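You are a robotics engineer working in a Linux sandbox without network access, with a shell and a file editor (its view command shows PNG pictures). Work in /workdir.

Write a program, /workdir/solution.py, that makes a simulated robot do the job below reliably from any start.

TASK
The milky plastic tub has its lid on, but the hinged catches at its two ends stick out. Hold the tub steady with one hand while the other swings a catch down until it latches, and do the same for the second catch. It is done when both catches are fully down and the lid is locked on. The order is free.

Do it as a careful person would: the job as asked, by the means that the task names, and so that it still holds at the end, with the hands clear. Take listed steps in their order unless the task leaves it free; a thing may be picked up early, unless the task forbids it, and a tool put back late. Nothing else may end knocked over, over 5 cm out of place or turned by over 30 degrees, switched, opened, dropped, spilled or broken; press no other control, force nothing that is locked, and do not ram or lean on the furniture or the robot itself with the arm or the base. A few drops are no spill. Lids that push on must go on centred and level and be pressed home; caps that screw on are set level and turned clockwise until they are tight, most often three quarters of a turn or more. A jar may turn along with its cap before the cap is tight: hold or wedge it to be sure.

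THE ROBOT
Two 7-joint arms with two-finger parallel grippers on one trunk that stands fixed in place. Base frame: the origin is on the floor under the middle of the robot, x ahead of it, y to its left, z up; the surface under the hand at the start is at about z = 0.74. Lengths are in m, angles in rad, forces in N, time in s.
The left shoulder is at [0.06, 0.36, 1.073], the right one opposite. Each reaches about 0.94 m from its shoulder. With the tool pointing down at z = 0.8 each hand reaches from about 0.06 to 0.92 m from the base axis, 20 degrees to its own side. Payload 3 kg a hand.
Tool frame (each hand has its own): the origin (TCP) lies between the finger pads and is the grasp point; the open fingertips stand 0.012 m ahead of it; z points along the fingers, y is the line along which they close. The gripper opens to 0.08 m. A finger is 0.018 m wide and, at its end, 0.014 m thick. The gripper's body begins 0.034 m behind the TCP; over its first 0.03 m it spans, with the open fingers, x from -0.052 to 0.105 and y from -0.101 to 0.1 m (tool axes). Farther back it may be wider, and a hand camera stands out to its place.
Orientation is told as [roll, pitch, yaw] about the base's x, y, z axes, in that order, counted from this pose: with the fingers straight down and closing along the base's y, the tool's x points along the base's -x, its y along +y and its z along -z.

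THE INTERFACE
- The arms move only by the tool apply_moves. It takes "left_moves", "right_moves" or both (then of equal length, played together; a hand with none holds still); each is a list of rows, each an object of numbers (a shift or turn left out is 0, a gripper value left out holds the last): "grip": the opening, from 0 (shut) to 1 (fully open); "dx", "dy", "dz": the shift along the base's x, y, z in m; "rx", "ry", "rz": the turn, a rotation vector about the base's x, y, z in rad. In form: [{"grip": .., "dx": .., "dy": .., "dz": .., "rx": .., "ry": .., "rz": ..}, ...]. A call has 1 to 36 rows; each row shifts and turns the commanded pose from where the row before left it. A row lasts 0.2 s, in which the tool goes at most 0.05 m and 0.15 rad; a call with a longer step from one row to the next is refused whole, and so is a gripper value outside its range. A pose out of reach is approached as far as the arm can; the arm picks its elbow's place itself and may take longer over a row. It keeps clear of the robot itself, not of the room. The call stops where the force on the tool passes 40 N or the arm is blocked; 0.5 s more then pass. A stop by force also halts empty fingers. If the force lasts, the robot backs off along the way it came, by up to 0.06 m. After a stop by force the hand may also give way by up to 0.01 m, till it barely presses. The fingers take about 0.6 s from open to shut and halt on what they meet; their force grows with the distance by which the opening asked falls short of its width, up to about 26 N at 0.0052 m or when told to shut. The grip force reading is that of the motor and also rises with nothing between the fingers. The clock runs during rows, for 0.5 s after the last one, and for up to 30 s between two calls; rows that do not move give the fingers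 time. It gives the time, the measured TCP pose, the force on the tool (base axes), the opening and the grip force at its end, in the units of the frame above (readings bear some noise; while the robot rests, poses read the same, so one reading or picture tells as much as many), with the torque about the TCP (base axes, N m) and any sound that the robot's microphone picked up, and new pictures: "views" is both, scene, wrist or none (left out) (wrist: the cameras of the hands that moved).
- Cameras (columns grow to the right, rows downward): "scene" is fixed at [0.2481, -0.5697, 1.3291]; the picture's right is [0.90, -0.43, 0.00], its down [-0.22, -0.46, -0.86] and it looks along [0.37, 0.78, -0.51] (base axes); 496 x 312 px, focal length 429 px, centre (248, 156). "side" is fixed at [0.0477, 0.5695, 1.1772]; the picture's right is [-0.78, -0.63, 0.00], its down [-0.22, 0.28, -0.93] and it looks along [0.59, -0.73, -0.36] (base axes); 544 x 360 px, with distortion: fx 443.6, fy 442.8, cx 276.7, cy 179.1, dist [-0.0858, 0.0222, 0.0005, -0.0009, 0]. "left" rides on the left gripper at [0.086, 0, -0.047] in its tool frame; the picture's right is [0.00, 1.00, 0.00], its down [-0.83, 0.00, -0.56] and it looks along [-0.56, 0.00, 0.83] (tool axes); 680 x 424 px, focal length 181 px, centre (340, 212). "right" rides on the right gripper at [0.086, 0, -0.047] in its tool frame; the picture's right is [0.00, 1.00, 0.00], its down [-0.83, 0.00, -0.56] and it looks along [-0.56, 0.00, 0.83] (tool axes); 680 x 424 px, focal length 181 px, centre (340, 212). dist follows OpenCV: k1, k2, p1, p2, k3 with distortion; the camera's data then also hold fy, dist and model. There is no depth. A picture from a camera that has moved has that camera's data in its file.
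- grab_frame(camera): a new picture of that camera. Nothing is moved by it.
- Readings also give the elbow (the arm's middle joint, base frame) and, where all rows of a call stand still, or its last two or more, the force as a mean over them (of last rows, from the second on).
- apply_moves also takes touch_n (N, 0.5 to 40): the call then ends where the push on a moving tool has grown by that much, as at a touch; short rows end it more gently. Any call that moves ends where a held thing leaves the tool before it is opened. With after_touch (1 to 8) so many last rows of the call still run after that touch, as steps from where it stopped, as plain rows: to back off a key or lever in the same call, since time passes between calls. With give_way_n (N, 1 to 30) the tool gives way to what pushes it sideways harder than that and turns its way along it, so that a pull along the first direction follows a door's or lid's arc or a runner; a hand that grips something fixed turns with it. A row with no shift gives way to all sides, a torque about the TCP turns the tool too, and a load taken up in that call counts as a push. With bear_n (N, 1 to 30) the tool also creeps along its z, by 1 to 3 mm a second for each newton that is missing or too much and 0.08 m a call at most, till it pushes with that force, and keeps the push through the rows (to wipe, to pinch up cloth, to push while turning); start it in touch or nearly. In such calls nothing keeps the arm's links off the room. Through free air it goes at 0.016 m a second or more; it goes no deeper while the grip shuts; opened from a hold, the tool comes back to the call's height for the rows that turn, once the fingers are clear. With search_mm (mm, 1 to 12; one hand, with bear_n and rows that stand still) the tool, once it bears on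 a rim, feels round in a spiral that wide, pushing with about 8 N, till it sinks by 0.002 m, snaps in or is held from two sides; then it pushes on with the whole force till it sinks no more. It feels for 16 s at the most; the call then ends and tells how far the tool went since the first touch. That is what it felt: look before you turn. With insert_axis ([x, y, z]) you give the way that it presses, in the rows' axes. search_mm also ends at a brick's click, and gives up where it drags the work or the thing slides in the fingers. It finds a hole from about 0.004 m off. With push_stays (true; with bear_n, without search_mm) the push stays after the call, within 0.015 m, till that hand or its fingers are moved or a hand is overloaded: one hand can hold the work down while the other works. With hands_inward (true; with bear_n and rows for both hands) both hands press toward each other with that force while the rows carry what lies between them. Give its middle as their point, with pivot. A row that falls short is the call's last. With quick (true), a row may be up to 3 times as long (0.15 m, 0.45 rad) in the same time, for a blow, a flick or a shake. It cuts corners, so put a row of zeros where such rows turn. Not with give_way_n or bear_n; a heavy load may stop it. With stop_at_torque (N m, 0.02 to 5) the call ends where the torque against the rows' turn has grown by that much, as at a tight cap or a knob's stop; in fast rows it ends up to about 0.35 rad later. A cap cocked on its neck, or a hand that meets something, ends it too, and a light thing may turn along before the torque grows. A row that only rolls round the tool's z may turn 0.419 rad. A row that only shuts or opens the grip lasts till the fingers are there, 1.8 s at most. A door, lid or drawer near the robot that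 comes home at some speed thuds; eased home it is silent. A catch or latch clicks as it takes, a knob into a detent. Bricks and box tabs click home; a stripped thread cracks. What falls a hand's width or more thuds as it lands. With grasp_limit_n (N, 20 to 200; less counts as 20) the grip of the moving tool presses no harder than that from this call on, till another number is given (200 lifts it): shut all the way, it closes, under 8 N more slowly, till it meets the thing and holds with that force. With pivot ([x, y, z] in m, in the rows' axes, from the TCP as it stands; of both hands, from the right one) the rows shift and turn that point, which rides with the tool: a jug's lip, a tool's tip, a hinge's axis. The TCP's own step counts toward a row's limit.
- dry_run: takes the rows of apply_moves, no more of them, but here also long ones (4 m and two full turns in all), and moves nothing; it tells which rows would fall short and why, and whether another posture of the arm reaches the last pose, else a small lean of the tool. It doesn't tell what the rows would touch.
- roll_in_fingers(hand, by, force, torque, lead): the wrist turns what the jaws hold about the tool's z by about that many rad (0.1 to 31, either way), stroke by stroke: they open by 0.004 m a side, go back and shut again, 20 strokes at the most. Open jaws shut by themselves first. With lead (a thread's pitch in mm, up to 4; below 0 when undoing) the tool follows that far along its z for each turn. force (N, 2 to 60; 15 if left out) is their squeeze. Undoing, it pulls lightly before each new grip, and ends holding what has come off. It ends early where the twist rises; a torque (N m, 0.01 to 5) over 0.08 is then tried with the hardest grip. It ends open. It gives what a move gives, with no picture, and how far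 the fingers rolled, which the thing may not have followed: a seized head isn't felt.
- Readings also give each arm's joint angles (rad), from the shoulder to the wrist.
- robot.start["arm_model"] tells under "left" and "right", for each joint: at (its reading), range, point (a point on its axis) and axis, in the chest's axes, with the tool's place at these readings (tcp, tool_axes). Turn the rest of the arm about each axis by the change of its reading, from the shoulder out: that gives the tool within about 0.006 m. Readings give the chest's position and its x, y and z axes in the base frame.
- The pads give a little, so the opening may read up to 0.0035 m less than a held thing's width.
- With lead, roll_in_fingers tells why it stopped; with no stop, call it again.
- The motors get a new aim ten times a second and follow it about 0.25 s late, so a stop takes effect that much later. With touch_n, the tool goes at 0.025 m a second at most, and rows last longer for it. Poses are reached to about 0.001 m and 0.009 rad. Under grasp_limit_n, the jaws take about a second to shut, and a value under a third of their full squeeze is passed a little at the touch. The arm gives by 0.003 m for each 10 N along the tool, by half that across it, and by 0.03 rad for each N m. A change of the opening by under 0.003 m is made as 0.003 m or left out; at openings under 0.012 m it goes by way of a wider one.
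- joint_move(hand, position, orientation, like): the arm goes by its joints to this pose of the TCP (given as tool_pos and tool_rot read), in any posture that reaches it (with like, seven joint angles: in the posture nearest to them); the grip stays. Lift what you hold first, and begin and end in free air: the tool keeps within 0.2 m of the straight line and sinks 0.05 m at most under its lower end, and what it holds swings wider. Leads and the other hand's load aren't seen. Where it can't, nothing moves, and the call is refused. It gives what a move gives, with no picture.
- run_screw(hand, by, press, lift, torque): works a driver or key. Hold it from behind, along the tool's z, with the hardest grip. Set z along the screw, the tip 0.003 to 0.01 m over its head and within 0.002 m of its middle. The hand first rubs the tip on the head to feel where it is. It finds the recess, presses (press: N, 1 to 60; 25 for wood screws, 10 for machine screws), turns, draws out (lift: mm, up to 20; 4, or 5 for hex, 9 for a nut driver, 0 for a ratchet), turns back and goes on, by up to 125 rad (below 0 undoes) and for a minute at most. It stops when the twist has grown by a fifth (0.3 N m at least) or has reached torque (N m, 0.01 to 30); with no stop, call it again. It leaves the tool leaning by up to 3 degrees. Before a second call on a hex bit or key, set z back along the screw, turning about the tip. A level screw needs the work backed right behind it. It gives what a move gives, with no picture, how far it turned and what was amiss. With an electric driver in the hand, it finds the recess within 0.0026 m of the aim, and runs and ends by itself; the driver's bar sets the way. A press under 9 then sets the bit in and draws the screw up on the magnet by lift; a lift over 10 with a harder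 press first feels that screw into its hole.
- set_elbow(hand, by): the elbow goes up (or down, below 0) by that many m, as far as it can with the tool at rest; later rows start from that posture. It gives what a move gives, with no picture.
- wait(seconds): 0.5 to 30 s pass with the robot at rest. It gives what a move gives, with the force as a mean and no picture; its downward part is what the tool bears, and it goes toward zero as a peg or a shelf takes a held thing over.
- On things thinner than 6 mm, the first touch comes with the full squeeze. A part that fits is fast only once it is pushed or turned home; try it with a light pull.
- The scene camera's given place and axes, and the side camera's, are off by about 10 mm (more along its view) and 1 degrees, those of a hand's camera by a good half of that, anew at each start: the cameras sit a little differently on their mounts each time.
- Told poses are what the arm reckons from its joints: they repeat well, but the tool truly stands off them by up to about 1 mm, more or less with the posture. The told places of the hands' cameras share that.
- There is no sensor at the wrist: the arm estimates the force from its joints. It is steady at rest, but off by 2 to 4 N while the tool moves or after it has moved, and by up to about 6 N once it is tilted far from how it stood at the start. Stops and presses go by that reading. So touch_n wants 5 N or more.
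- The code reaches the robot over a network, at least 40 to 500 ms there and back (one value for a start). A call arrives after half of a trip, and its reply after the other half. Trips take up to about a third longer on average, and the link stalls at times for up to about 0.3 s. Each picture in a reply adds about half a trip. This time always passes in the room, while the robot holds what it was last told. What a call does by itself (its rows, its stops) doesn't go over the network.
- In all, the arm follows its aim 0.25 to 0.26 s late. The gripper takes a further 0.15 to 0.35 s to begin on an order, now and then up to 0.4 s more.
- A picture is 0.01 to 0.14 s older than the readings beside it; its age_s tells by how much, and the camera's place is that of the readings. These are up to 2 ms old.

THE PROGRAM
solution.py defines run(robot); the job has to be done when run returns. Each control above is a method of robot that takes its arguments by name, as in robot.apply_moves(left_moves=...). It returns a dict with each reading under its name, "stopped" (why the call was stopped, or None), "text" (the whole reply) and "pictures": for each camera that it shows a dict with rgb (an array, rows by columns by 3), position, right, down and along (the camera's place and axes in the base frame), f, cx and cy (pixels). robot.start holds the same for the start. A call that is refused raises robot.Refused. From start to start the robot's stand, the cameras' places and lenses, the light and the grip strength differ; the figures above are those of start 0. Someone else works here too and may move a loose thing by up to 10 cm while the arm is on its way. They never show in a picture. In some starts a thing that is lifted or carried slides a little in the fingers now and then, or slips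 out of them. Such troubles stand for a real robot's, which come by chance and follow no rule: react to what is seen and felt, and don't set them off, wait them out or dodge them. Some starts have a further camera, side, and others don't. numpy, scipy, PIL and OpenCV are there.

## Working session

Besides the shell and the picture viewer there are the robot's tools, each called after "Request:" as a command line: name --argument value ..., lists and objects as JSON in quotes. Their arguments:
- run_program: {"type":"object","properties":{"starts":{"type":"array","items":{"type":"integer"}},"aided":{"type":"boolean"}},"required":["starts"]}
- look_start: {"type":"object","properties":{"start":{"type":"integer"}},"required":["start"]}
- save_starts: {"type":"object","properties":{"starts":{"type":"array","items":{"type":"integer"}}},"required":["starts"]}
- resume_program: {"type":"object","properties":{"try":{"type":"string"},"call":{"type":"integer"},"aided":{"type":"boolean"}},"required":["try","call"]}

Start 0 reads:
clock: 0.0
left_tool_pos: [0.5405, 0.2472, 1.0371]
left_tool_rot: [0.0, 0.002, -0.002]
left_force: [0.0, 0.0, 0.0]
left_ft_torque: [0.0, 0.0, 0.0]
left_finger_gap: 0.08
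left_grasp_force: 0.1
left_joint angles: [0.115, -0.12, 0.113, 2.302, 0.017, 0.962, 0.216]
left_elbow: [0.102, 0.3461, 1.397]
right_tool_pos: [0.6548, -0.2264, 0.9964]
right_tool_rot: [0.0, -0.001, -0.001]
right_force: [0.0, 0.0, 0.0]
right_ft_torque: [0.0, 0.0, 0.0]
right_finger_gap: 0.08
right_grasp_force: 0.0
right_joint angles: [0.143, 0.258, 0.082, 1.93, -0.026, 0.955, 0.239]
right_elbow: [0.217, -0.3301, 1.3581]
chest position: [0.0001, 0.0001, 1.0729]
chest axes: [[1.0, -0.0002, 0.0], [0.0002, 1.0, 0.0], [0.0, 0.0, 1.0]]
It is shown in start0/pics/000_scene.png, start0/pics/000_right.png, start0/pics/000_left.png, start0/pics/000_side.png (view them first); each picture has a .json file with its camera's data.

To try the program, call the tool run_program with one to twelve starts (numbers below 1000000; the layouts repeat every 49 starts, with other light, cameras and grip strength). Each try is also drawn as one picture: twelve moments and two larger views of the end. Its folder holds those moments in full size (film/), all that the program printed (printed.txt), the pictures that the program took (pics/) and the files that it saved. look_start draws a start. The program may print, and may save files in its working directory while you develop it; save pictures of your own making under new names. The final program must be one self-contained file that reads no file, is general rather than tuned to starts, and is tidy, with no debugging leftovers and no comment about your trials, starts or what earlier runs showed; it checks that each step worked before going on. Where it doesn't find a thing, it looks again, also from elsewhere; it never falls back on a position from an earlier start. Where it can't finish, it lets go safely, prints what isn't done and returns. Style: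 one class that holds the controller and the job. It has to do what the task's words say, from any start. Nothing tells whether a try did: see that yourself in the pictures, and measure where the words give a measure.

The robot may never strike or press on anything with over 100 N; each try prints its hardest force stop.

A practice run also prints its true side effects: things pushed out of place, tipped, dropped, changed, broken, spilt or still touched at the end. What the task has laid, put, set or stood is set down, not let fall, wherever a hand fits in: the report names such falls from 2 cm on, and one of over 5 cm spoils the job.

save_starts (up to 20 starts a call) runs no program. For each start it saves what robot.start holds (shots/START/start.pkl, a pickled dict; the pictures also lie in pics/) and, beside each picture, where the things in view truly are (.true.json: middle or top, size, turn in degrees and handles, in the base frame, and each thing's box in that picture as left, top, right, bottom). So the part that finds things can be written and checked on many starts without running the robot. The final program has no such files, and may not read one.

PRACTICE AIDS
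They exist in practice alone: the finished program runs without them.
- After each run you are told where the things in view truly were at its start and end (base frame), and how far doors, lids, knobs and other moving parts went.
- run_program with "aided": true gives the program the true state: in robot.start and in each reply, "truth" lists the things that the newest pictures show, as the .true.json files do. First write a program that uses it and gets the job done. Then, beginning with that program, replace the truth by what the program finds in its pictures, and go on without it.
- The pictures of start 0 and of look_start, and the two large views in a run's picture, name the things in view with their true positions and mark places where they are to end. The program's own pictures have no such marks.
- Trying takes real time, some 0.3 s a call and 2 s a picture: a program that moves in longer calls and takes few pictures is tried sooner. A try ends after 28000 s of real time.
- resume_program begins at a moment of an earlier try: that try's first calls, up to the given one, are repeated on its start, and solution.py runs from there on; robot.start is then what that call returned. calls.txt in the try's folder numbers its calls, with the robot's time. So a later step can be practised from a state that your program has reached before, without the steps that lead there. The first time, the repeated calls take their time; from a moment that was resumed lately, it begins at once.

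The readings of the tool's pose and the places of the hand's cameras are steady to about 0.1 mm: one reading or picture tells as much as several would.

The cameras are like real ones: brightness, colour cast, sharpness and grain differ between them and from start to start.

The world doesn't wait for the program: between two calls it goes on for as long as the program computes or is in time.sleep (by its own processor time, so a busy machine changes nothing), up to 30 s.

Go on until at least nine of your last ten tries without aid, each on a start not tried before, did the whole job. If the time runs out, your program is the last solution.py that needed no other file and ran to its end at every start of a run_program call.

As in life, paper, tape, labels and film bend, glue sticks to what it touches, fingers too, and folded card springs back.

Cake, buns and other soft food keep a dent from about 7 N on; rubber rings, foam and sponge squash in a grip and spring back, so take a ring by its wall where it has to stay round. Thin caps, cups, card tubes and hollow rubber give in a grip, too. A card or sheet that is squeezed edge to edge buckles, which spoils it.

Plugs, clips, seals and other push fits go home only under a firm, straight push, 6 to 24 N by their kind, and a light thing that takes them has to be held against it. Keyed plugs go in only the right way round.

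```bash
cd /workdir; ls -laR . | head -60; cat start0/pics/*.json; nproc; free -g; python3 -V; pip list 2>/dev/null | head -80
```

```text
.:
total 16
drwxr-xr-x  4 agent agent 4096 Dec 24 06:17 .
drwxr-xr-x 22 root  root  4096 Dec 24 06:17 ..
drwxr-xr-x  2 agent agent 4096 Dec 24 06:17 pics
drwxr-xr-x  3 agent agent 4096 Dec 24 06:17 start0

./pics:
total 8
drwxr-xr-x 2 agent agent 4096 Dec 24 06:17 .
drwxr-xr-x 4 agent agent 4096 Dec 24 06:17 ..

./start0:
total 12
drwxr-xr-x 3 agent agent 4096 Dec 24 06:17 .
drwxr-xr-x 4 agent agent 4096 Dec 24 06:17 ..
drwxr-xr-x 2 agent agent 4096 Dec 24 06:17 pics

./start0/pics:
total 1404
drwxr-xr-x 2 agent agent   4096 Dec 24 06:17 .
drwxr-xr-x 3 agent agent   4096 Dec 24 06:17 ..
-rw-r--r-- 1 agent agent    194 Jan  1  1970 000_left.json
-rw-r--r-- 1 agent agent 424929 Jan  1  1970 000_left.png
-rw-r--r-- 1 agent agent    195 Jan  1  1970 000_right.json
-rw-r--r-- 1 agent agent 391100 Jan  1  1970 000_right.png
-rw-r--r-- 1 agent agent    199 Jan  1  1970 000_scene.json
-rw-r--r-- 1 agent agent 284792 Jan  1  1970 000_scene.png
-rw-r--r-- 1 agent agent    276 Jan  1  1970 000_side.json
-rw-r--r-- 1 agent agent 306193 Jan  1  1970 000_side.png
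{"position": [0.4556, 0.247, 1.0853], "right": [0.0011, 1.0, 0.0019], "down": [0.8271, -0.0019, 0.5621], "along": [0.5621, 0.0009, -0.8271], "f": 180.9, "cx": 340.0, "cy": 212.0, "age_s": 0.044}{"position": [0.5686, -0.2271, 1.0426], "right": [0.0009, 1.0, 0.002], "down": [0.8254, -0.0019, 0.5646], "along": [0.5646, 0.0011, -0.8254], "f": 180.9, "cx": 340.0, "cy": 212.0, "age_s": 0.024}{"position": [0.2481, -0.5697, 1.3291], "right": [0.9017, -0.4324, 0.0], "down": [-0.2186, -0.4559, -0.8628], "along": [0.3731, 0.7779, -0.5056], "f": 428.6, "cx": 248.0, "cy": 156.0, "age_s": 0.025}{"position": [0.0477, 0.5695, 1.1772], "right": [-0.7788, -0.6272, 0.0], "down": [-0.2237, 0.2778, -0.9342], "along": [0.586, -0.7276, -0.3567], "f": 443.6, "cx": 276.7, "cy": 179.1, "fy": 442.8, "dist": [-0.0858, 0.0222, 0.0005, -0.0009, 0], "model": "radial", "age_s": 0.02}2
               total        used        free      shared  buff/cache   available
Mem:               3           0           3           0           0           3
Swap:              0           0           0
Python 3.13.15
```

View /workdir/start0/pics/000_scene.png

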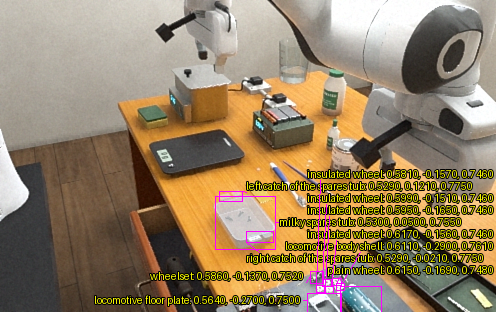

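View /workdir/start0/pics/000_right.png

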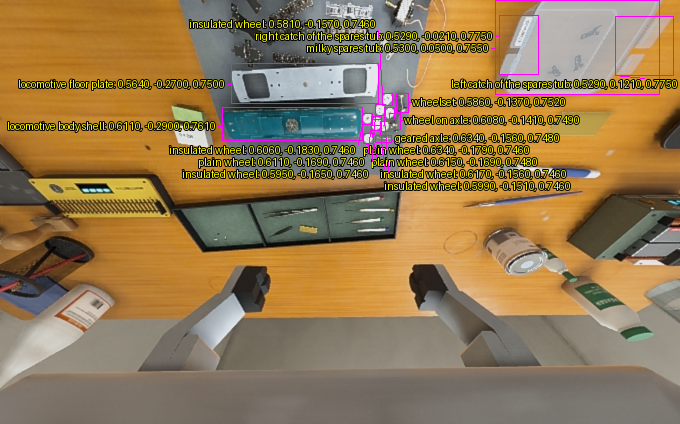

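View /workdir/start0/pics/000_left.png

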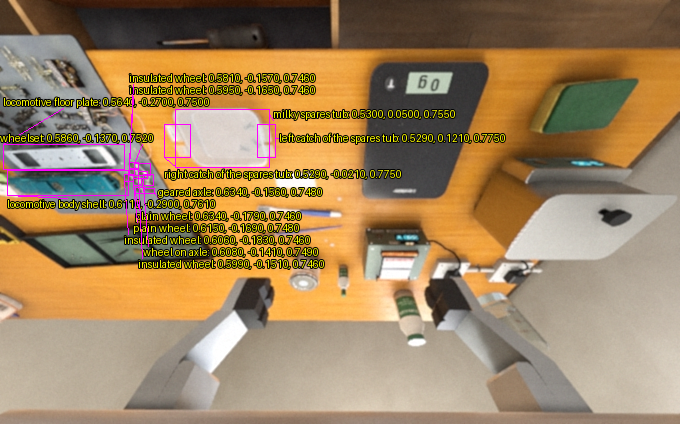

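View /workdir/start0/pics/000_side.png

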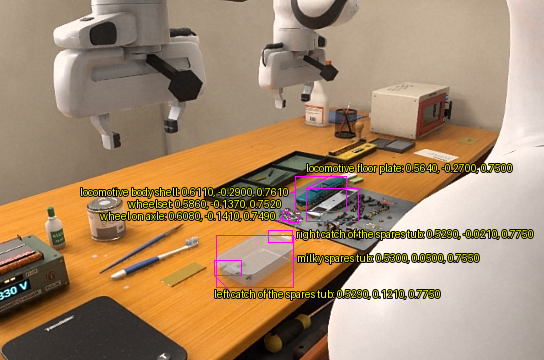

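Request:
save_starts --starts '[0,1,2,3,4,5,6,7,8,9,10,11,12,13,14,15,16,17,18,19]'

```text
shots/0: start.pkl, pics/000_scene.true.json, pics/000_right.true.json, pics/000_left.true.json, pics/000_side.true.json
shots/1: start.pkl, pics/000_scene.true.json, pics/000_right.true.json, pics/000_left.true.json, pics/000_side.true.json
shots/2: start.pkl, pics/000_scene.true.json, pics/000_right.true.json, pics/000_left.true.json, pics/000_side.true.json
shots/3: start.pkl, pics/000_scene.true.json, pics/000_right.true.json, pics/000_left.true.json, pics/000_side.true.json
shots/4: start.pkl, pics/000_scene.true.json, pics/000_right.true.json, pics/000_left.true.json, pics/000_side.true.json
shots/5: start.pkl, pics/000_scene.true.json, pics/000_right.true.json, pics/000_left.true.json, pics/000_side.true.json
shots/6: start.pkl, pics/000_scene.true.json, pics/000_right.true.json, pics/000_left.true.json, pics/000_side.true.json
shots/7: start.pkl, pics/000_scene.true.json, pics/000_right.true.json, pics/000_left.true.json, pics/000_side.true.json
shots/8: start.pkl, pics/000_scene.true.json, pics/000_right.true.json, pics/000_left.true.json, pics/000_side.true.json
shots/9: start.pkl, pics/000_scene.true.json, pics/000_right.true.json, pics/000_left.true.json, pics/000_side.true.json
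shots/10: start.pkl, pics/000_scene.true.json, pics/000_right.true.json, pics/000_left.true.json, pics/000_side.true.json
shots/11: start.pkl, pics/000_scene.true.json, pics/000_right.true.json, pics/000_left.true.json, pics/000_side.true.json
shots/12: start.pkl, pics/000_scene.true.json, pics/000_right.true.json, pics/000_left.true.json, pics/000_side.true.json
shots/13: start.pkl, pics/000_scene.true.json, pics/000_right.true.json, pics/000_left.true.json, pics/000_side.true.json
shots/14: start.pkl, pics/000_scene.true.json, pics/000_right.true.json, pics/000_left.true.json, pics/000_side.true.json
shots/15: start.pkl, pics/000_scene.true.json, pics/000_right.true.json, pics/000_left.true.json, pics/000_side.true.json
shots/16: start.pkl, pics/000_scene.true.json, pics/000_right.true.json, pics/000_left.true.json, pics/000_side.true.json
shots/17: start.pkl, pics/000_scene.true.json, pics/000_right.true.json, pics/000_left.true.json, pics/000_side.true.json
shots/18: start.pkl, pics/000_scene.true.json, pics/000_right.true.json, pics/000_left.true.json, pics/000_side.true.json
shots/19: start.pkl, pics/000_scene.true.json, pics/000_right.true.json, pics/000_left.true.json, pics/000_side.true.json
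```

```bash
cd /workdir; ls -R shots/0; cat shots/0/pics/000_left.true.json; echo; python3 -c "
import pickle
s=pickle.load(open('shots/0/start.pkl','rb'))
for k,v in s.items():
    if k=='pictures':
        for c,p in v.items(): print(c,{kk:(vv.shape if kk=='rgb' else vv) for kk,vv in p.items()})
    else: print(k,v)
"; python3 -c "
import numpy,scipy,cv2,PIL; print(numpy.__version__,scipy.__version__,cv2.__version__,PIL.__version__)"; python3 -c "import torch"; python3 -c "import sklearn";  python3 -c "import matplotlib"; which gcc g++ cc
```

```text
shots/0:
pics
start.pkl

shots/0/pics:
000_left.json
000_left.png
000_left.true.json
000_right.json
000_right.png
000_right.true.json
000_scene.json
000_scene.png
000_scene.true.json
000_side.json
000_side.png
000_side.true.json
{"time_s": 0.0, "things": [{"name": "milky spares tub", "centre": [0.53, 0.05, 0.755], "size": [0.129, 0.084, 0.03], "yaw": -90.0, "tilt": 0, "foot_top_z": [0.74, 0.77], "box": [175, 109, 269, 167]}, {"name": "right catch of the spares tub", "centre": [0.529, -0.021, 0.775], "handles": [[0.53, -0.028, 0.776]], "moves": "turns", "axis": [-1.0, 0.0, 0.0], "pivot": [0.53, -0.013, 0.772], "now": 90.0, "shut_open": [0.0, 90.0], "box": [164, 124, 190, 157]}, {"name": "left catch of the spares tub", "centre": [0.529, 0.121, 0.775], "handles": [[0.53, 0.127, 0.776]], "moves": "turns", "axis": [1.0, 0.0, 0.0], "pivot": [0.53, 0.113, 0.772], "now": 90.0, "shut_open": [0.0, 90.0], "box": [257, 124, 275, 157]}, {"name": "locomotive body shell", "centre": [0.611, -0.29, 0.761], "size": [0.191, 0.036, 0.034], "yaw": -89.0, "tilt": 0, "foot_top_z": [0.744, 0.778], "box": [7, 170, 128, 195]}, {"name": "plain wheel", "centre": [0.634, -0.179, 0.746], "size": [0.015, 0.015, 0.002], "yaw": -70.0, "tilt": 0, "foot_top_z":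 [0.744, 0.747], "box": [135, 187, 144, 193]}, {"name": "plain wheel", "centre": [0.615, -0.169, 0.748], "size": [0.015, 0.015, 0.002], "yaw": -42.0, "tilt": 3, "foot_top_z": [0.747, 0.75], "box": [133, 178, 141, 185]}, {"name": "geared axle", "centre": [0.634, -0.156, 0.748], "size": [0.01, 0.01, 0.024], "yaw": -5.0, "tilt": 77, "foot_top_z": [0.74, 0.757], "box": [144, 188, 154, 193]}, {"name": "insulated wheel", "centre": [0.606, -0.183, 0.746], "size": [0.015, 0.015, 0.002], "yaw": -38.0, "tilt": 0, "foot_top_z": [0.744, 0.747], "box": [124, 174, 133, 181]}, {"name": "plain wheel", "centre": [0.611, -0.169, 0.746], "size": [0.015, 0.015, 0.002], "yaw": -90.0, "tilt": 0, "foot_top_z": [0.744, 0.747]}, {"name": "wheel on axle", "centre": [0.608, -0.141, 0.749], "size": [0.015, 0.015, 0.024], "yaw": -115.0, "tilt": 71, "foot_top_z": [0.737, 0.761], "box": [143, 174, 153, 185]}, {"name": "insulated wheel", "centre": [0.617, -0.156, 0.746], "size": [0.015, 0.015, 0.002], "yaw": -31.0, "tilt": 2, "foot_top_z": [0.744, 0.748]}, {"name": "locomotive floor plate", "centre": [0.564, -0.27, 0.75], "size": [0.19, 0.037, 0.011], "yaw": -88.0, "tilt": 0, "foot_top_z": [0.744, 0.755], "box": [3, 144, 124, 169]}, {"name": "insulated wheel", "centre": [0.595, -0.165, 0.746], "size": [0.015, 0.015, 0.002], "yaw": -80.0, "tilt": 0, "foot_top_z": [0.744, 0.747], "box": [129, 168, 138, 175]}, {"name": "insulated wheel", "centre": [0.599, -0.151, 0.746], "size": [0.015, 0.015, 0.002], "yaw": -65.0, "tilt": 0, "foot_top_z": [0.744, 0.747], "box": [138, 171, 147, 178]}, {"name": "wheelset", "centre": [0.586, -0.137, 0.752], "size": [0.015, 0.024, 0.015], "yaw": -71.0, "tilt": 0, "foot_top_z": [0.744, 0.759], "box": [134, 163, 150, 175]}, {"name": "insulated wheel", "centre": [0.581, -0.157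, 0.746], "size": [0.015, 0.015, 0.002], "yaw": -75.0, "tilt": 0, "foot_top_z": [0.744, 0.747], "box": [129, 162, 138, 169]}]}
stopped None
text clock: 0.0
left_tool_pos: [0.5405, 0.2472, 1.0371]
left_tool_rot: [0.0, 0.002, -0.002]
left_force: [0.0, 0.0, 0.0]
left_ft_torque: [0.0, 0.0, 0.0]
left_finger_gap: 0.08
left_grasp_force: 0.1
left_joint angles: [0.115, -0.12, 0.113, 2.302, 0.017, 0.962, 0.216]
left_elbow: [0.102, 0.3461, 1.397]
right_tool_pos: [0.6548, -0.2264, 0.9964]
right_tool_rot: [0.0, -0.001, -0.001]
right_force: [0.0, 0.0, 0.0]
right_ft_torque: [0.0, 0.0, 0.0]
right_finger_gap: 0.08
right_grasp_force: 0.0
right_joint angles: [0.143, 0.258, 0.082, 1.93, -0.026, 0.955, 0.239]
right_elbow: [0.217, -0.3301, 1.3581]
chest position: [0.0001, 0.0001, 1.0729]
chest axes: [[1.0, -0.0002, 0.0], [0.0002, 1.0, 0.0], [0.0, 0.0, 1.0]]
clock 0.0
left_tool_pos [0.5405, 0.2472, 1.0371]
left_tool_rot [0.0, 0.002, -0.002]
left_force [0.0, 0.0, 0.0]
left_ft_torque [0.0, 0.0, 0.0]
left_finger_gap 0.08
left_grasp_force 0.1
left_joint angles [0.115, -0.12, 0.113, 2.302, 0.017, 0.962, 0.216]
left_elbow [0.102, 0.3461, 1.397]
right_tool_pos [0.6548, -0.2264, 0.9964]
right_tool_rot [0.0, -0.001, -0.001]
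right_force [0.0, 0.0, 0.0]
right_ft_torque [0.0, 0.0, 0.0]
right_finger_gap 0.08
right_grasp_force 0.0
right_joint angles [0.143, 0.258, 0.082, 1.93, -0.026, 0.955, 0.239]
right_elbow [0.217, -0.3301, 1.3581]
chest position [0.0001, 0.0001, 1.0729]
chest axes [[1.0, -0.0002, 0.0], [0.0002, 1.0, 0.0], [0.0, 0.0, 1.0]]
scene {'position': array([ 0.2481, -0.5697,  1.3291]), 'right': array([ 0.9017, -0.4324,  0.    ]), 'down': array([-0.2186, -0.4559, -0.8628]), 'along': array([ 0.3731,  0.7779, -0.5056]), 'f': 428.6, 'cx': 248.0, 'cy': 156.0, 'age_s': 0.025, 'rgb': (312, 496, 3)}
right {'position': array([ 0.5686, -0.2271,  1.0426]), 'right': array([9.e-04, 1.e+00, 2.e-03]), 'down': array([ 0.8254, -0.0019,  0.5646]), 'along': array([ 0.5646,  0.0011, -0.8254]), 'f': 180.9, 'cx': 340.0, 'cy': 212.0, 'age_s': 0.024, 'rgb': (424, 680, 3)}
left {'position': array([0.4556, 0.247 , 1.0853]), 'right': array([0.0011, 1.    , 0.0019]), 'down': array([ 0.8271, -0.0019,  0.5621]), 'along': array([ 0.5621,  0.0009, -0.8271]), 'f': 180.9, 'cx': 340.0, 'cy': 212.0, 'age_s': 0.044, 'rgb': (424, 680, 3)}
side {'position': array([0.0477, 0.5695, 1.1772]), 'right': array([-0.7788, -0.6272,  0.    ]), 'down': array([-0.2237,  0.2778, -0.9342]), 'along': array([ 0.586 , -0.7276, -0.3567]), 'f': 443.6, 'cx': 276.7, 'cy': 179.1, 'fy': 442.8, 'dist': array([-0.0858,  0.0222,  0.0005, -0.0009,  0.    ]), 'model': 'radial', 'age_s': 0.02, 'rgb': (360, 544, 3)}
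arm_model {'left': {'at': [0.11537, -0.12113, 0.1131, 2.30122, 0.01693, 0.96203, 0.21729], 'range': [[-2.86234, 2.86234], [-1.72788, 1.72788], [-2.86234, 2.86234], [0.10472, 3.03687], [-2.86234, 2.86234], [-0.57596, 3.12414], [-3.64774, 2.07694]], 'point': [[0.06, 0.36, 0.0], [0.06, 0.36, 0.0], [0.0221, 0.3644, 0.3137], [0.1018, 0.3458, 0.3236], [0.4549, 0.2661, 0.1712], [0.4549, 0.2661, 0.1712], [0.5407, 0.2471, 0.0641]], 'axis': [[0.0, 0.0, -1.0], [0.1151, 0.9934, 0.0], [0.12, -0.0139, -0.9927], [0.2257, 0.9741, 0.0136], [-0.8002, 0.1774, 0.5729], [0.2162, 0.9764, -0.0003], [0.0013, 0.0, 1.0]], 'slides': [False, False, False, False, False, False, False], 'tcp': [0.5406, 0.2471, -0.0359], 'tool_axes': [[-1.0, 0.0007, 0.0013], [0.0007, 1.0, 0.0], [-0.0013, 0.0, -1.0]]}, 'right': {'at': [0.14329, 0.25744, 0.08273, 1.92946, -0.02601, 0.95382, 0.23928], 'range': [[-2.86234, 2.86234], [-1.72788, 1.72788], [-2.86234, 2.86234], [0.10472, 3.03687], [-2.86234, 2.86234], [-0.57596, 3.12414], [-3.64774, 2.07694]], 'point': [[0.06, -0.36, 0.0], [0.06, -0.36, 0.0], [0.1397, -0.3485, 0.3056], [0.2174, -0.3304, 0.2846], [0.5689, -0.2472, 0.1304], [0.5689, -0.2472, 0.1304], [0.6545, -0.2264, 0.0235]], 'axis': [[0.0, 0.0, 1.0], [-0.1428, 0.9897, 0.0], [0.2521, 0.0364, 0.967], [-0.2215, 0.9749, 0.0211], [0.7935, 0.1928, -0.5772], [-0.2362, 0.9717, -0.0002], [0.0017, 0.0002, -1.0]], 'slides': [False, False, False, False, False, False, False], 'tcp': [0.6547, -0.2264, -0.0765], 'tool_axes': [[-1.0, 0.0008, -0.0017], [0.0008, 1.0, 0.0002], [0.0017, 0.0002, -1.0]]}}
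2.3.5 1.16.1 4.12.0 12.3.0Traceback (most recent call last):
  File "<string>", line 1, in <module>
    import torch
ModuleNotFoundError: No module named 'torch'
Traceback (most recent call last):
  File "<string>", line 1, in <module>
    import sklearn
ModuleNotFoundError: No module named 'sklearn'
Traceback (most recent call last):
  File "<string>", line 1, in <module>
    import matplotlib
ModuleNotFoundError: No module named 'matplotlib'
which: no gcc in (/usr/local/sbin:/usr/local/bin:/usr/sbin:/usr/bin:/sbin:/bin)
which: no g++ in (/usr/local/sbin:/usr/local/bin:/usr/sbin:/usr/bin:/sbin:/bin)
which: no cc in (/usr/local/sbin:/usr/local/bin:/usr/sbin:/usr/bin:/sbin:/bin)
```

Request:
save_starts --starts '[20,21,22,23,24,25,26,27,28,29,30,31,32,33,34,35,36,37,38,39]'

```text
shots/20: start.pkl, pics/000_scene.true.json, pics/000_right.true.json, pics/000_left.true.json, pics/000_side.true.json
shots/21: start.pkl, pics/000_scene.true.json, pics/000_right.true.json, pics/000_left.true.json, pics/000_side.true.json
shots/22: start.pkl, pics/000_scene.true.json, pics/000_right.true.json, pics/000_left.true.json, pics/000_side.true.json
shots/23: start.pkl, pics/000_scene.true.json, pics/000_right.true.json, pics/000_left.true.json, pics/000_side.true.json
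shots/24: start.pkl, pics/000_scene.true.json, pics/000_right.true.json, pics/000_left.true.json, pics/000_side.true.json
shots/25: start.pkl, pics/000_scene.true.json, pics/000_right.true.json, pics/000_left.true.json, pics/000_side.true.json
shots/26: start.pkl, pics/000_scene.true.json, pics/000_right.true.json, pics/000_left.true.json, pics/000_side.true.json
shots/27: start.pkl, pics/000_scene.true.json, pics/000_right.true.json, pics/000_left.true.json, pics/000_side.true.json
shots/28: start.pkl, pics/000_scene.true.json, pics/000_right.true.json, pics/000_left.true.json, pics/000_side.true.json
shots/29: start.pkl, pics/000_scene.true.json, pics/000_right.true.json, pics/000_left.true.json, pics/000_side.true.json
shots/30: start.pkl, pics/000_scene.true.json, pics/000_right.true.json, pics/000_left.true.json, pics/000_side.true.json
shots/31: start.pkl, pics/000_scene.true.json, pics/000_right.true.json, pics/000_left.true.json, pics/000_side.true.json
shots/32: start.pkl, pics/000_scene.true.json, pics/000_right.true.json, pics/000_left.true.json, pics/000_side.true.json
shots/33: start.pkl, pics/000_scene.true.json, pics/000_right.true.json, pics/000_left.true.json, pics/000_side.true.json
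shots/34: start.pkl, pics/000_scene.true.json, pics/000_right.true.json, pics/000_left.true.json, pics/000_side.true.json
shots/35: start.pkl, pics/000_scene.true.json, pics/000_right.true.json, pics/000_left.true.json, pics/000_side.true.json
shots/36: start.pkl, pics/000_scene.true.json, pics/000_right.true.json, pics/000_left.true.json, pics/000_side.true.json
shots/37: start.pkl, pics/000_scene.true.json, pics/000_right.true.json, pics/000_left.true.json, pics/000_side.true.json
shots/38: start.pkl, pics/000_scene.true.json, pics/000_right.true.json, pics/000_left.true.json, pics/000_side.true.json
shots/39: start.pkl, pics/000_scene.true.json, pics/000_right.true.json, pics/000_left.true.json, pics/000_side.true.json
```

```bash
cd /workdir; mkdir -p dev; cat > dev/common.py <<'E'
import pickle, json, glob, os, numpy as np, cv2
def load(s):
    st=pickle.load(open(f'/workdir/shots/{s}/start.pkl','rb'))
    tr={}
    for f in glob.glob(f'/workdir/shots/{s}/pics/*.true.json'):
        for t in json.load(open(f))['things']:
            tr.setdefault(t['name'],t)
    return st,tr
def proj(p,P):
    P=np.atleast_2d(P)-p['position']
    x=P@p['right'];y=P@p['down'];z=P@p['along']
    x=x/z;y=y/z
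    if 'dist' in p:
        k1,k2,p1,p2,k3=p['dist']; r2=x*x+y*y
        k=1+k1*r2+k2*r2*r2+k3*r2**3
        x,y=x*k+2*p1*x*y+p2*(r2+2*x*x), y*k+p1*(r2+2*y*y)+2*p2*x*y
    return np.stack([p['cx']+p['f']*x,p['cy']+p.get('fy',p['f'])*y],1)
E
python3 -c "
import sys; sys.path.insert(0,'dev')
from common import *
for s in range(40):
    st,tr=load(s)
    t=[v for k,v in tr.items() if 'tub' in k and 'catch' not in k]
    c=[v for k,v in tr.items() if 'catch' in k]
    print(s,t[0]['name'],t[0]['centre'],t[0]['size'],t[0]['yaw'],t[0]['foot_top_z'],[ (x['now'],x['pivot'],x['handles'][0]) for x in c],st['left_tool_pos'],st['right_tool_pos'],list(st['pictures']))
"
```

```text
0 milky spares tub [0.53, 0.05, 0.755] [0.129, 0.084, 0.03] -90.0 [0.74, 0.77] [(90.0, [0.53, -0.013, 0.772], [0.53, -0.028, 0.776]), (90.0, [0.53, 0.113, 0.772], [0.53, 0.127, 0.776])] [0.5405, 0.2472, 1.0371] [0.6548, -0.2264, 0.9964] ['scene', 'right', 'left', 'side']
1 milky spares tub [0.48, -0.05, 0.755] [0.129, 0.084, 0.03] -90.0 [0.74, 0.77] [(90.0, [0.48, -0.113, 0.772], [0.48, -0.128, 0.776]), (90.0, [0.48, 0.013, 0.772], [0.48, 0.028, 0.776])] [0.5346, 0.2157, 1.0414] [0.5487, -0.2906, 0.9865] ['scene', 'right', 'left', 'side']
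2 milky spares tub [0.58, 0.05, 0.755] [0.129, 0.084, 0.03] -90.0 [0.74, 0.77] [(90.0, [0.58, -0.013, 0.772], [0.58, -0.028, 0.776]), (90.0, [0.58, 0.113, 0.772], [0.58, 0.127, 0.776])] [0.5248, 0.2894, 1.0032] [0.6267, -0.2694, 0.9497] ['scene', 'right', 'left', 'side']
3 milky spares tub [0.53, -0.05, 0.755] [0.129, 0.084, 0.03] -90.0 [0.74, 0.77] [(90.0, [0.53, -0.113, 0.772], [0.53, -0.128, 0.776]), (90.0, [0.53, 0.013, 0.772], [0.53, 0.028, 0.776])] [0.5281, 0.1258, 1.0431] [0.4698, -0.248, 0.9896] ['scene', 'right', 'left', 'side']
4 milky spares tub [0.48, 0.0, 0.755] [0.129, 0.084, 0.03] -90.0 [0.74, 0.77] [(90.0, [0.48, -0.063, 0.772], [0.48, -0.078, 0.776]), (90.0, [0.48, 0.063, 0.772], [0.48, 0.078, 0.776])] [0.5307, 0.1896, 0.96] [0.493, -0.1714, 1.0109] ['scene', 'right', 'left', 'side']
5 milky spares tub [0.53, 0.0, 0.755] [0.129, 0.084, 0.03] -90.0 [0.74, 0.77] [(90.0, [0.53, -0.063, 0.772], [0.53, -0.078, 0.776]), (90.0, [0.53, 0.063, 0.772], [0.53, 0.078, 0.776])] [0.5277, 0.1949, 0.9727] [0.5079, -0.2011, 1.0379] ['scene', 'right', 'left', 'side']
6 milky spares tub [0.53, 0.05, 0.755] [0.129, 0.084, 0.03] -90.0 [0.74, 0.77] [(90.0, [0.53, -0.013, 0.772], [0.53, -0.028, 0.776]), (90.0, [0.53, 0.113, 0.772], [0.53, 0.127, 0.776])] [0.5065, 0.234, 1.0512] [0.6441, -0.1458, 1.0248] ['scene', 'right', 'left', 'side']
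7 milky spares tub [0.48, -0.05, 0.755] [0.129, 0.084, 0.03] -90.0 [0.74, 0.77] [(90.0, [0.48, -0.113, 0.772], [0.48, -0.128, 0.776]), (90.0, [0.48, 0.013, 0.772], [0.48, 0.028, 0.776])] [0.5953, 0.2286, 0.9828] [0.5148, -0.2542, 1.0515] ['scene', 'right', 'left', 'side']
8 milky spares tub [0.58, 0.05, 0.755] [0.129, 0.084, 0.03] -90.0 [0.74, 0.77] [(90.0, [0.58, -0.013, 0.772], [0.58, -0.028, 0.776]), (90.0, [0.58, 0.113, 0.772], [0.58, 0.127, 0.776])] [0.4861, 0.2979, 0.9909] [0.61, -0.2674, 0.9898] ['scene', 'right', 'left', 'side']
9 milky spares tub [0.53, -0.05, 0.755] [0.129, 0.084, 0.03] -90.0 [0.74, 0.77] [(90.0, [0.53, -0.113, 0.772], [0.53, -0.128, 0.776]), (90.0, [0.53, 0.013, 0.772], [0.53, 0.028, 0.776])] [0.538, 0.1907, 0.9534] [0.4895, -0.2814, 0.9781] ['scene', 'right', 'left', 'side']
10 milky spares tub [0.48, 0.0, 0.755] [0.129, 0.084, 0.03] -90.0 [0.74, 0.77] [(90.0, [0.48, -0.063, 0.772], [0.48, -0.078, 0.776]), (90.0, [0.48, 0.063, 0.772], [0.48, 0.078, 0.776])] [0.501, 0.1552, 1.0349] [0.6581, -0.2244, 1.0079] ['scene', 'right', 'left', 'side']
11 milky spares tub [0.53, 0.0, 0.755] [0.129, 0.084, 0.03] -90.0 [0.74, 0.77] [(90.0, [0.53, -0.063, 0.772], [0.53, -0.078, 0.776]), (90.0, [0.53, 0.063, 0.772], [0.53, 0.077, 0.776])] [0.5529, 0.201, 1.0031] [0.5042, -0.2538, 1.0475] ['scene', 'right', 'left', 'side']
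12 milky spares tub [0.53, 0.05, 0.755] [0.129, 0.084, 0.03] -90.0 [0.74, 0.77] [(90.0, [0.53, -0.013, 0.772], [0.53, -0.028, 0.776]), (90.0, [0.53, 0.113, 0.772], [0.53, 0.127, 0.776])] [0.5346, 0.3439, 1.0398] [0.551, -0.2345, 1.0463] ['scene', 'right', 'left', 'side']
13 milky spares tub [0.48, -0.05, 0.755] [0.129, 0.084, 0.03] -90.0 [0.74, 0.77] [(90.0, [0.48, -0.113, 0.772], [0.48, -0.128, 0.776]), (90.0, [0.48, 0.013, 0.772], [0.48, 0.028, 0.776])] [0.6066, 0.1909, 0.9981] [0.6124, -0.3071, 1.0106] ['scene', 'right', 'left', 'side']
14 milky spares tub [0.58, 0.05, 0.755] [0.129, 0.084, 0.03] -90.0 [0.74, 0.77] [(90.0, [0.58, -0.013, 0.772], [0.58, -0.028, 0.776]), (90.0, [0.58, 0.113, 0.772], [0.58, 0.127, 0.776])] [0.4767, 0.2137, 1.007] [0.6274, -0.1642, 1.0124] ['scene', 'right', 'left', 'side']
15 milky spares tub [0.53, -0.05, 0.755] [0.129, 0.084, 0.03] -90.0 [0.74, 0.77] [(90.0, [0.53, -0.113, 0.772], [0.53, -0.128, 0.776]), (90.0, [0.53, 0.013, 0.772], [0.53, 0.027, 0.776])] [0.5105, 0.1221, 0.95] [0.4659, -0.2776, 0.9546] ['scene', 'right', 'left', 'side']
16 milky spares tub [0.48, 0.0, 0.755] [0.129, 0.084, 0.03] -90.0 [0.74, 0.77] [(90.0, [0.48, -0.063, 0.772], [0.48, -0.078, 0.776]), (90.0, [0.48, 0.063, 0.772], [0.48, 0.078, 0.776])] [0.6376, 0.2346, 1.0547] [0.5955, -0.2439, 0.9474] ['scene', 'right', 'left', 'side']
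17 milky spares tub [0.53, 0.0, 0.755] [0.129, 0.084, 0.03] -90.0 [0.74, 0.77] [(90.0, [0.53, -0.063, 0.772], [0.53, -0.078, 0.776]), (90.0, [0.53, 0.063, 0.772], [0.53, 0.077, 0.776])] [0.6148, 0.1919, 1.0376] [0.5406, -0.1681, 1.0039] ['scene', 'right', 'left', 'side']
18 milky spares tub [0.53, 0.05, 0.755] [0.129, 0.084, 0.03] -90.0 [0.74, 0.77] [(90.0, [0.53, -0.013, 0.772], [0.53, -0.028, 0.776]), (90.0, [0.53, 0.113, 0.772], [0.53, 0.127, 0.776])] [0.5114, 0.2302, 1.0258] [0.6292, -0.17, 0.9694] ['scene', 'right', 'left', 'side']
19 milky spares tub [0.48, -0.05, 0.755] [0.129, 0.084, 0.03] -90.0 [0.74, 0.77] [(90.0, [0.48, -0.113, 0.772], [0.48, -0.128, 0.776]), (90.0, [0.48, 0.013, 0.772], [0.48, 0.028, 0.776])] [0.5265, 0.1731, 1.0288] [0.5271, -0.2734, 1.0266] ['scene', 'right', 'left', 'side']
20 milky spares tub [0.58, 0.05, 0.755] [0.129, 0.084, 0.03] -90.0 [0.74, 0.77] [(90.0, [0.58, -0.013, 0.772], [0.58, -0.028, 0.776]), (90.0, [0.58, 0.113, 0.772], [0.58, 0.128, 0.776])] [0.5745, 0.2738, 1.0257] [0.5531, -0.1517, 1.056] ['scene', 'right', 'left', 'side']
21 milky spares tub [0.53, -0.05, 0.755] [0.129, 0.084, 0.03] -90.0 [0.74, 0.77] [(90.0, [0.53, -0.113, 0.772], [0.53, -0.128, 0.776]), (90.0, [0.53, 0.013, 0.772], [0.53, 0.027, 0.776])] [0.5905, 0.2267, 0.974] [0.4703, -0.2144, 0.9669] ['scene', 'right', 'left', 'side']
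22 milky spares tub [0.48, 0.0, 0.755] [0.129, 0.084, 0.03] -90.0 [0.74, 0.77] [(90.0, [0.48, -0.063, 0.772], [0.48, -0.078, 0.776]), (90.0, [0.48, 0.063, 0.772], [0.48, 0.078, 0.776])] [0.5385, 0.2644, 1.0447] [0.5843, -0.228, 0.9698] ['scene', 'right', 'left', 'side']
23 milky spares tub [0.53, 0.0, 0.755] [0.129, 0.084, 0.03] -90.0 [0.74, 0.77] [(90.0, [0.53, -0.063, 0.772], [0.53, -0.078, 0.776]), (90.0, [0.53, 0.063, 0.772], [0.53, 0.077, 0.776])] [0.5952, 0.1864, 0.9945] [0.5637, -0.2202, 0.9829] ['scene', 'right', 'left', 'side']
24 milky spares tub [0.53, 0.05, 0.755] [0.129, 0.084, 0.03] -90.0 [0.74, 0.77] [(90.0, [0.53, -0.013, 0.772], [0.53, -0.028, 0.776]), (90.0, [0.53, 0.113, 0.772], [0.53, 0.128, 0.776])] [0.4937, 0.301, 1.0423] [0.617, -0.1712, 1.0318] ['scene', 'right', 'left', 'side']
25 milky spares tub [0.48, -0.05, 0.755] [0.129, 0.084, 0.03] -90.0 [0.74, 0.77] [(90.0, [0.48, -0.113, 0.772], [0.48, -0.128, 0.776]), (90.0, [0.48, 0.013, 0.772], [0.48, 0.028, 0.776])] [0.6505, 0.1442, 1.0326] [0.4781, -0.2513, 1.0311] ['scene', 'right', 'left', 'side']
26 milky spares tub [0.58, 0.05, 0.755] [0.129, 0.084, 0.03] -90.0 [0.74, 0.77] [(90.0, [0.58, -0.013, 0.772], [0.58, -0.028, 0.776]), (90.0, [0.58, 0.113, 0.772], [0.58, 0.127, 0.776])] [0.5593, 0.3197, 1.0396] [0.561, -0.2017, 0.974] ['scene', 'right', 'left', 'side']
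27 milky spares tub [0.53, -0.05, 0.755] [0.129, 0.084, 0.03] -90.0 [0.74, 0.77] [(90.0, [0.53, -0.113, 0.772], [0.53, -0.128, 0.776]), (90.0, [0.53, 0.013, 0.772], [0.53, 0.027, 0.776])] [0.5279, 0.113, 1.0027] [0.507, -0.2702, 0.9667] ['scene', 'right', 'left', 'side']
28 milky spares tub [0.48, 0.0, 0.755] [0.129, 0.084, 0.03] -90.0 [0.74, 0.77] [(90.0, [0.48, -0.063, 0.772], [0.48, -0.078, 0.776]), (90.0, [0.48, 0.063, 0.772], [0.48, 0.078, 0.776])] [0.6381, 0.2629, 1.0412] [0.4537, -0.2421, 1.0458] ['scene', 'right', 'left', 'side']
29 milky spares tub [0.53, 0.0, 0.755] [0.129, 0.084, 0.03] -90.0 [0.74, 0.77] [(90.0, [0.53, -0.063, 0.772], [0.53, -0.078, 0.776]), (90.0, [0.53, 0.063, 0.772], [0.53, 0.077, 0.776])] [0.5218, 0.167, 0.9951] [0.5684, -0.3033, 0.9978] ['scene', 'right', 'left', 'side']
30 milky spares tub [0.53, 0.05, 0.755] [0.129, 0.084, 0.03] -90.0 [0.74, 0.77] [(90.0, [0.53, -0.013, 0.772], [0.53, -0.028, 0.776]), (90.0, [0.53, 0.113, 0.772], [0.53, 0.127, 0.776])] [0.528, 0.3155, 0.9529] [0.6202, -0.1299, 1.0468] ['scene', 'right', 'left', 'side']
31 milky spares tub [0.48, -0.05, 0.755] [0.129, 0.084, 0.03] -90.0 [0.74, 0.77] [(90.0, [0.48, -0.113, 0.772], [0.48, -0.128, 0.776]), (90.0, [0.48, 0.013, 0.772], [0.48, 0.028, 0.776])] [0.5296, 0.1719, 0.9949] [0.5579, -0.384, 1.0086] ['scene', 'right', 'left', 'side']
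32 milky spares tub [0.58, 0.05, 0.755] [0.129, 0.084, 0.03] -90.0 [0.74, 0.77] [(90.0, [0.58, -0.013, 0.772], [0.58, -0.028, 0.776]), (90.0, [0.58, 0.113, 0.772], [0.58, 0.127, 0.776])] [0.5522, 0.2928, 1.0205] [0.5404, -0.2211, 1.0051] ['scene', 'right', 'left', 'side']
33 milky spares tub [0.53, -0.05, 0.755] [0.129, 0.084, 0.03] -90.0 [0.74, 0.77] [(90.0, [0.53, -0.113, 0.772], [0.53, -0.128, 0.776]), (90.0, [0.53, 0.013, 0.772], [0.53, 0.027, 0.776])] [0.558, 0.176, 1.0515] [0.5225, -0.308, 0.9822] ['scene', 'right', 'left', 'side']
34 milky spares tub [0.48, 0.0, 0.755] [0.129, 0.084, 0.03] -90.0 [0.74, 0.77] [(90.0, [0.48, -0.063, 0.772], [0.48, -0.078, 0.776]), (90.0, [0.48, 0.063, 0.772], [0.48, 0.078, 0.776])] [0.6363, 0.2089, 0.9693] [0.547, -0.2769, 0.9564] ['scene', 'right', 'left', 'side']
35 milky spares tub [0.53, 0.0, 0.755] [0.129, 0.084, 0.03] -90.0 [0.74, 0.77] [(90.0, [0.53, -0.063, 0.772], [0.53, -0.078, 0.776]), (90.0, [0.53, 0.063, 0.772], [0.53, 0.078, 0.776])] [0.6122, 0.2083, 1.0427] [0.5748, -0.2906, 1.0304] ['scene', 'right', 'left', 'side']
36 milky spares tub [0.53, -0.05, 0.755] [0.129, 0.084, 0.03] -90.0 [0.74, 0.77] [(90.0, [0.53, -0.113, 0.772], [0.53, -0.128, 0.776]), (90.0, [0.53, 0.013, 0.772], [0.53, 0.028, 0.776])] [0.5589, 0.2152, 0.9567] [0.5359, -0.243, 0.9482] ['scene', 'right', 'left', 'side']
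37 milky spares tub [0.48, 0.0, 0.755] [0.129, 0.084, 0.03] -90.0 [0.74, 0.77] [(90.0, [0.48, -0.063, 0.772], [0.48, -0.078, 0.776]), (90.0, [0.48, 0.063, 0.772], [0.48, 0.078, 0.776])] [0.5927, 0.2334, 1.0499] [0.4947, -0.1713, 1.033] ['scene', 'right', 'left', 'side']
38 milky spares tub [0.53, 0.0, 0.755] [0.129, 0.084, 0.03] -90.0 [0.74, 0.77] [(90.0, [0.53, -0.063, 0.772], [0.53, -0.078, 0.776]), (90.0, [0.53, 0.063, 0.772], [0.53, 0.077, 0.776])] [0.5139, 0.1671, 0.9697] [0.5018, -0.226, 1.0456] ['scene', 'right', 'left', 'side']
39 milky spares tub [0.48, 0.0, 0.755] [0.129, 0.084, 0.03] -90.0 [0.74, 0.77] [(90.0, [0.48, -0.063, 0.772], [0.48, -0.078, 0.776]), (90.0, [0.48, 0.063, 0.772], [0.48, 0.078, 0.776])] [0.6174, 0.2744, 1.0142] [0.4891, -0.1764, 1.0006] ['scene', 'right', 'left', 'side']
```

```bash
cd /workdir; mkdir -p v; cat > dev/mont.py <<'E'
import sys; sys.path.insert(0,'/workdir/dev')
from common import *
cam=sys.argv[1]; a,b=int(sys.argv[2]),int(sys.argv[3]); nc=int(sys.argv[4])
ims=[]
for s in range(a,b):
    st,tr=load(s)
    im=st['pictures'][cam]['rgb'][:,:,::-1].copy()
    if ims: im=cv2.resize(im,ims[0].shape[1::-1])
    cv2.putText(im,str(s),(5,20),0,0.7,(0,255,255),2)
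    ims.append(im)
rows=[np.hstack(ims[i:i+nc]) for i in range(0,len(ims),nc)]
cv2.imwrite(f'/workdir/v/m_{cam}.png',np.vstack(rows))
E
python3 dev/mont.py scene 0 12 3; python3 dev/mont.py left 0 9 3; python3 dev/mont.py side 0 12 3;python3 dev/mont.py right 0 9 3
```

```text
(no output)
```

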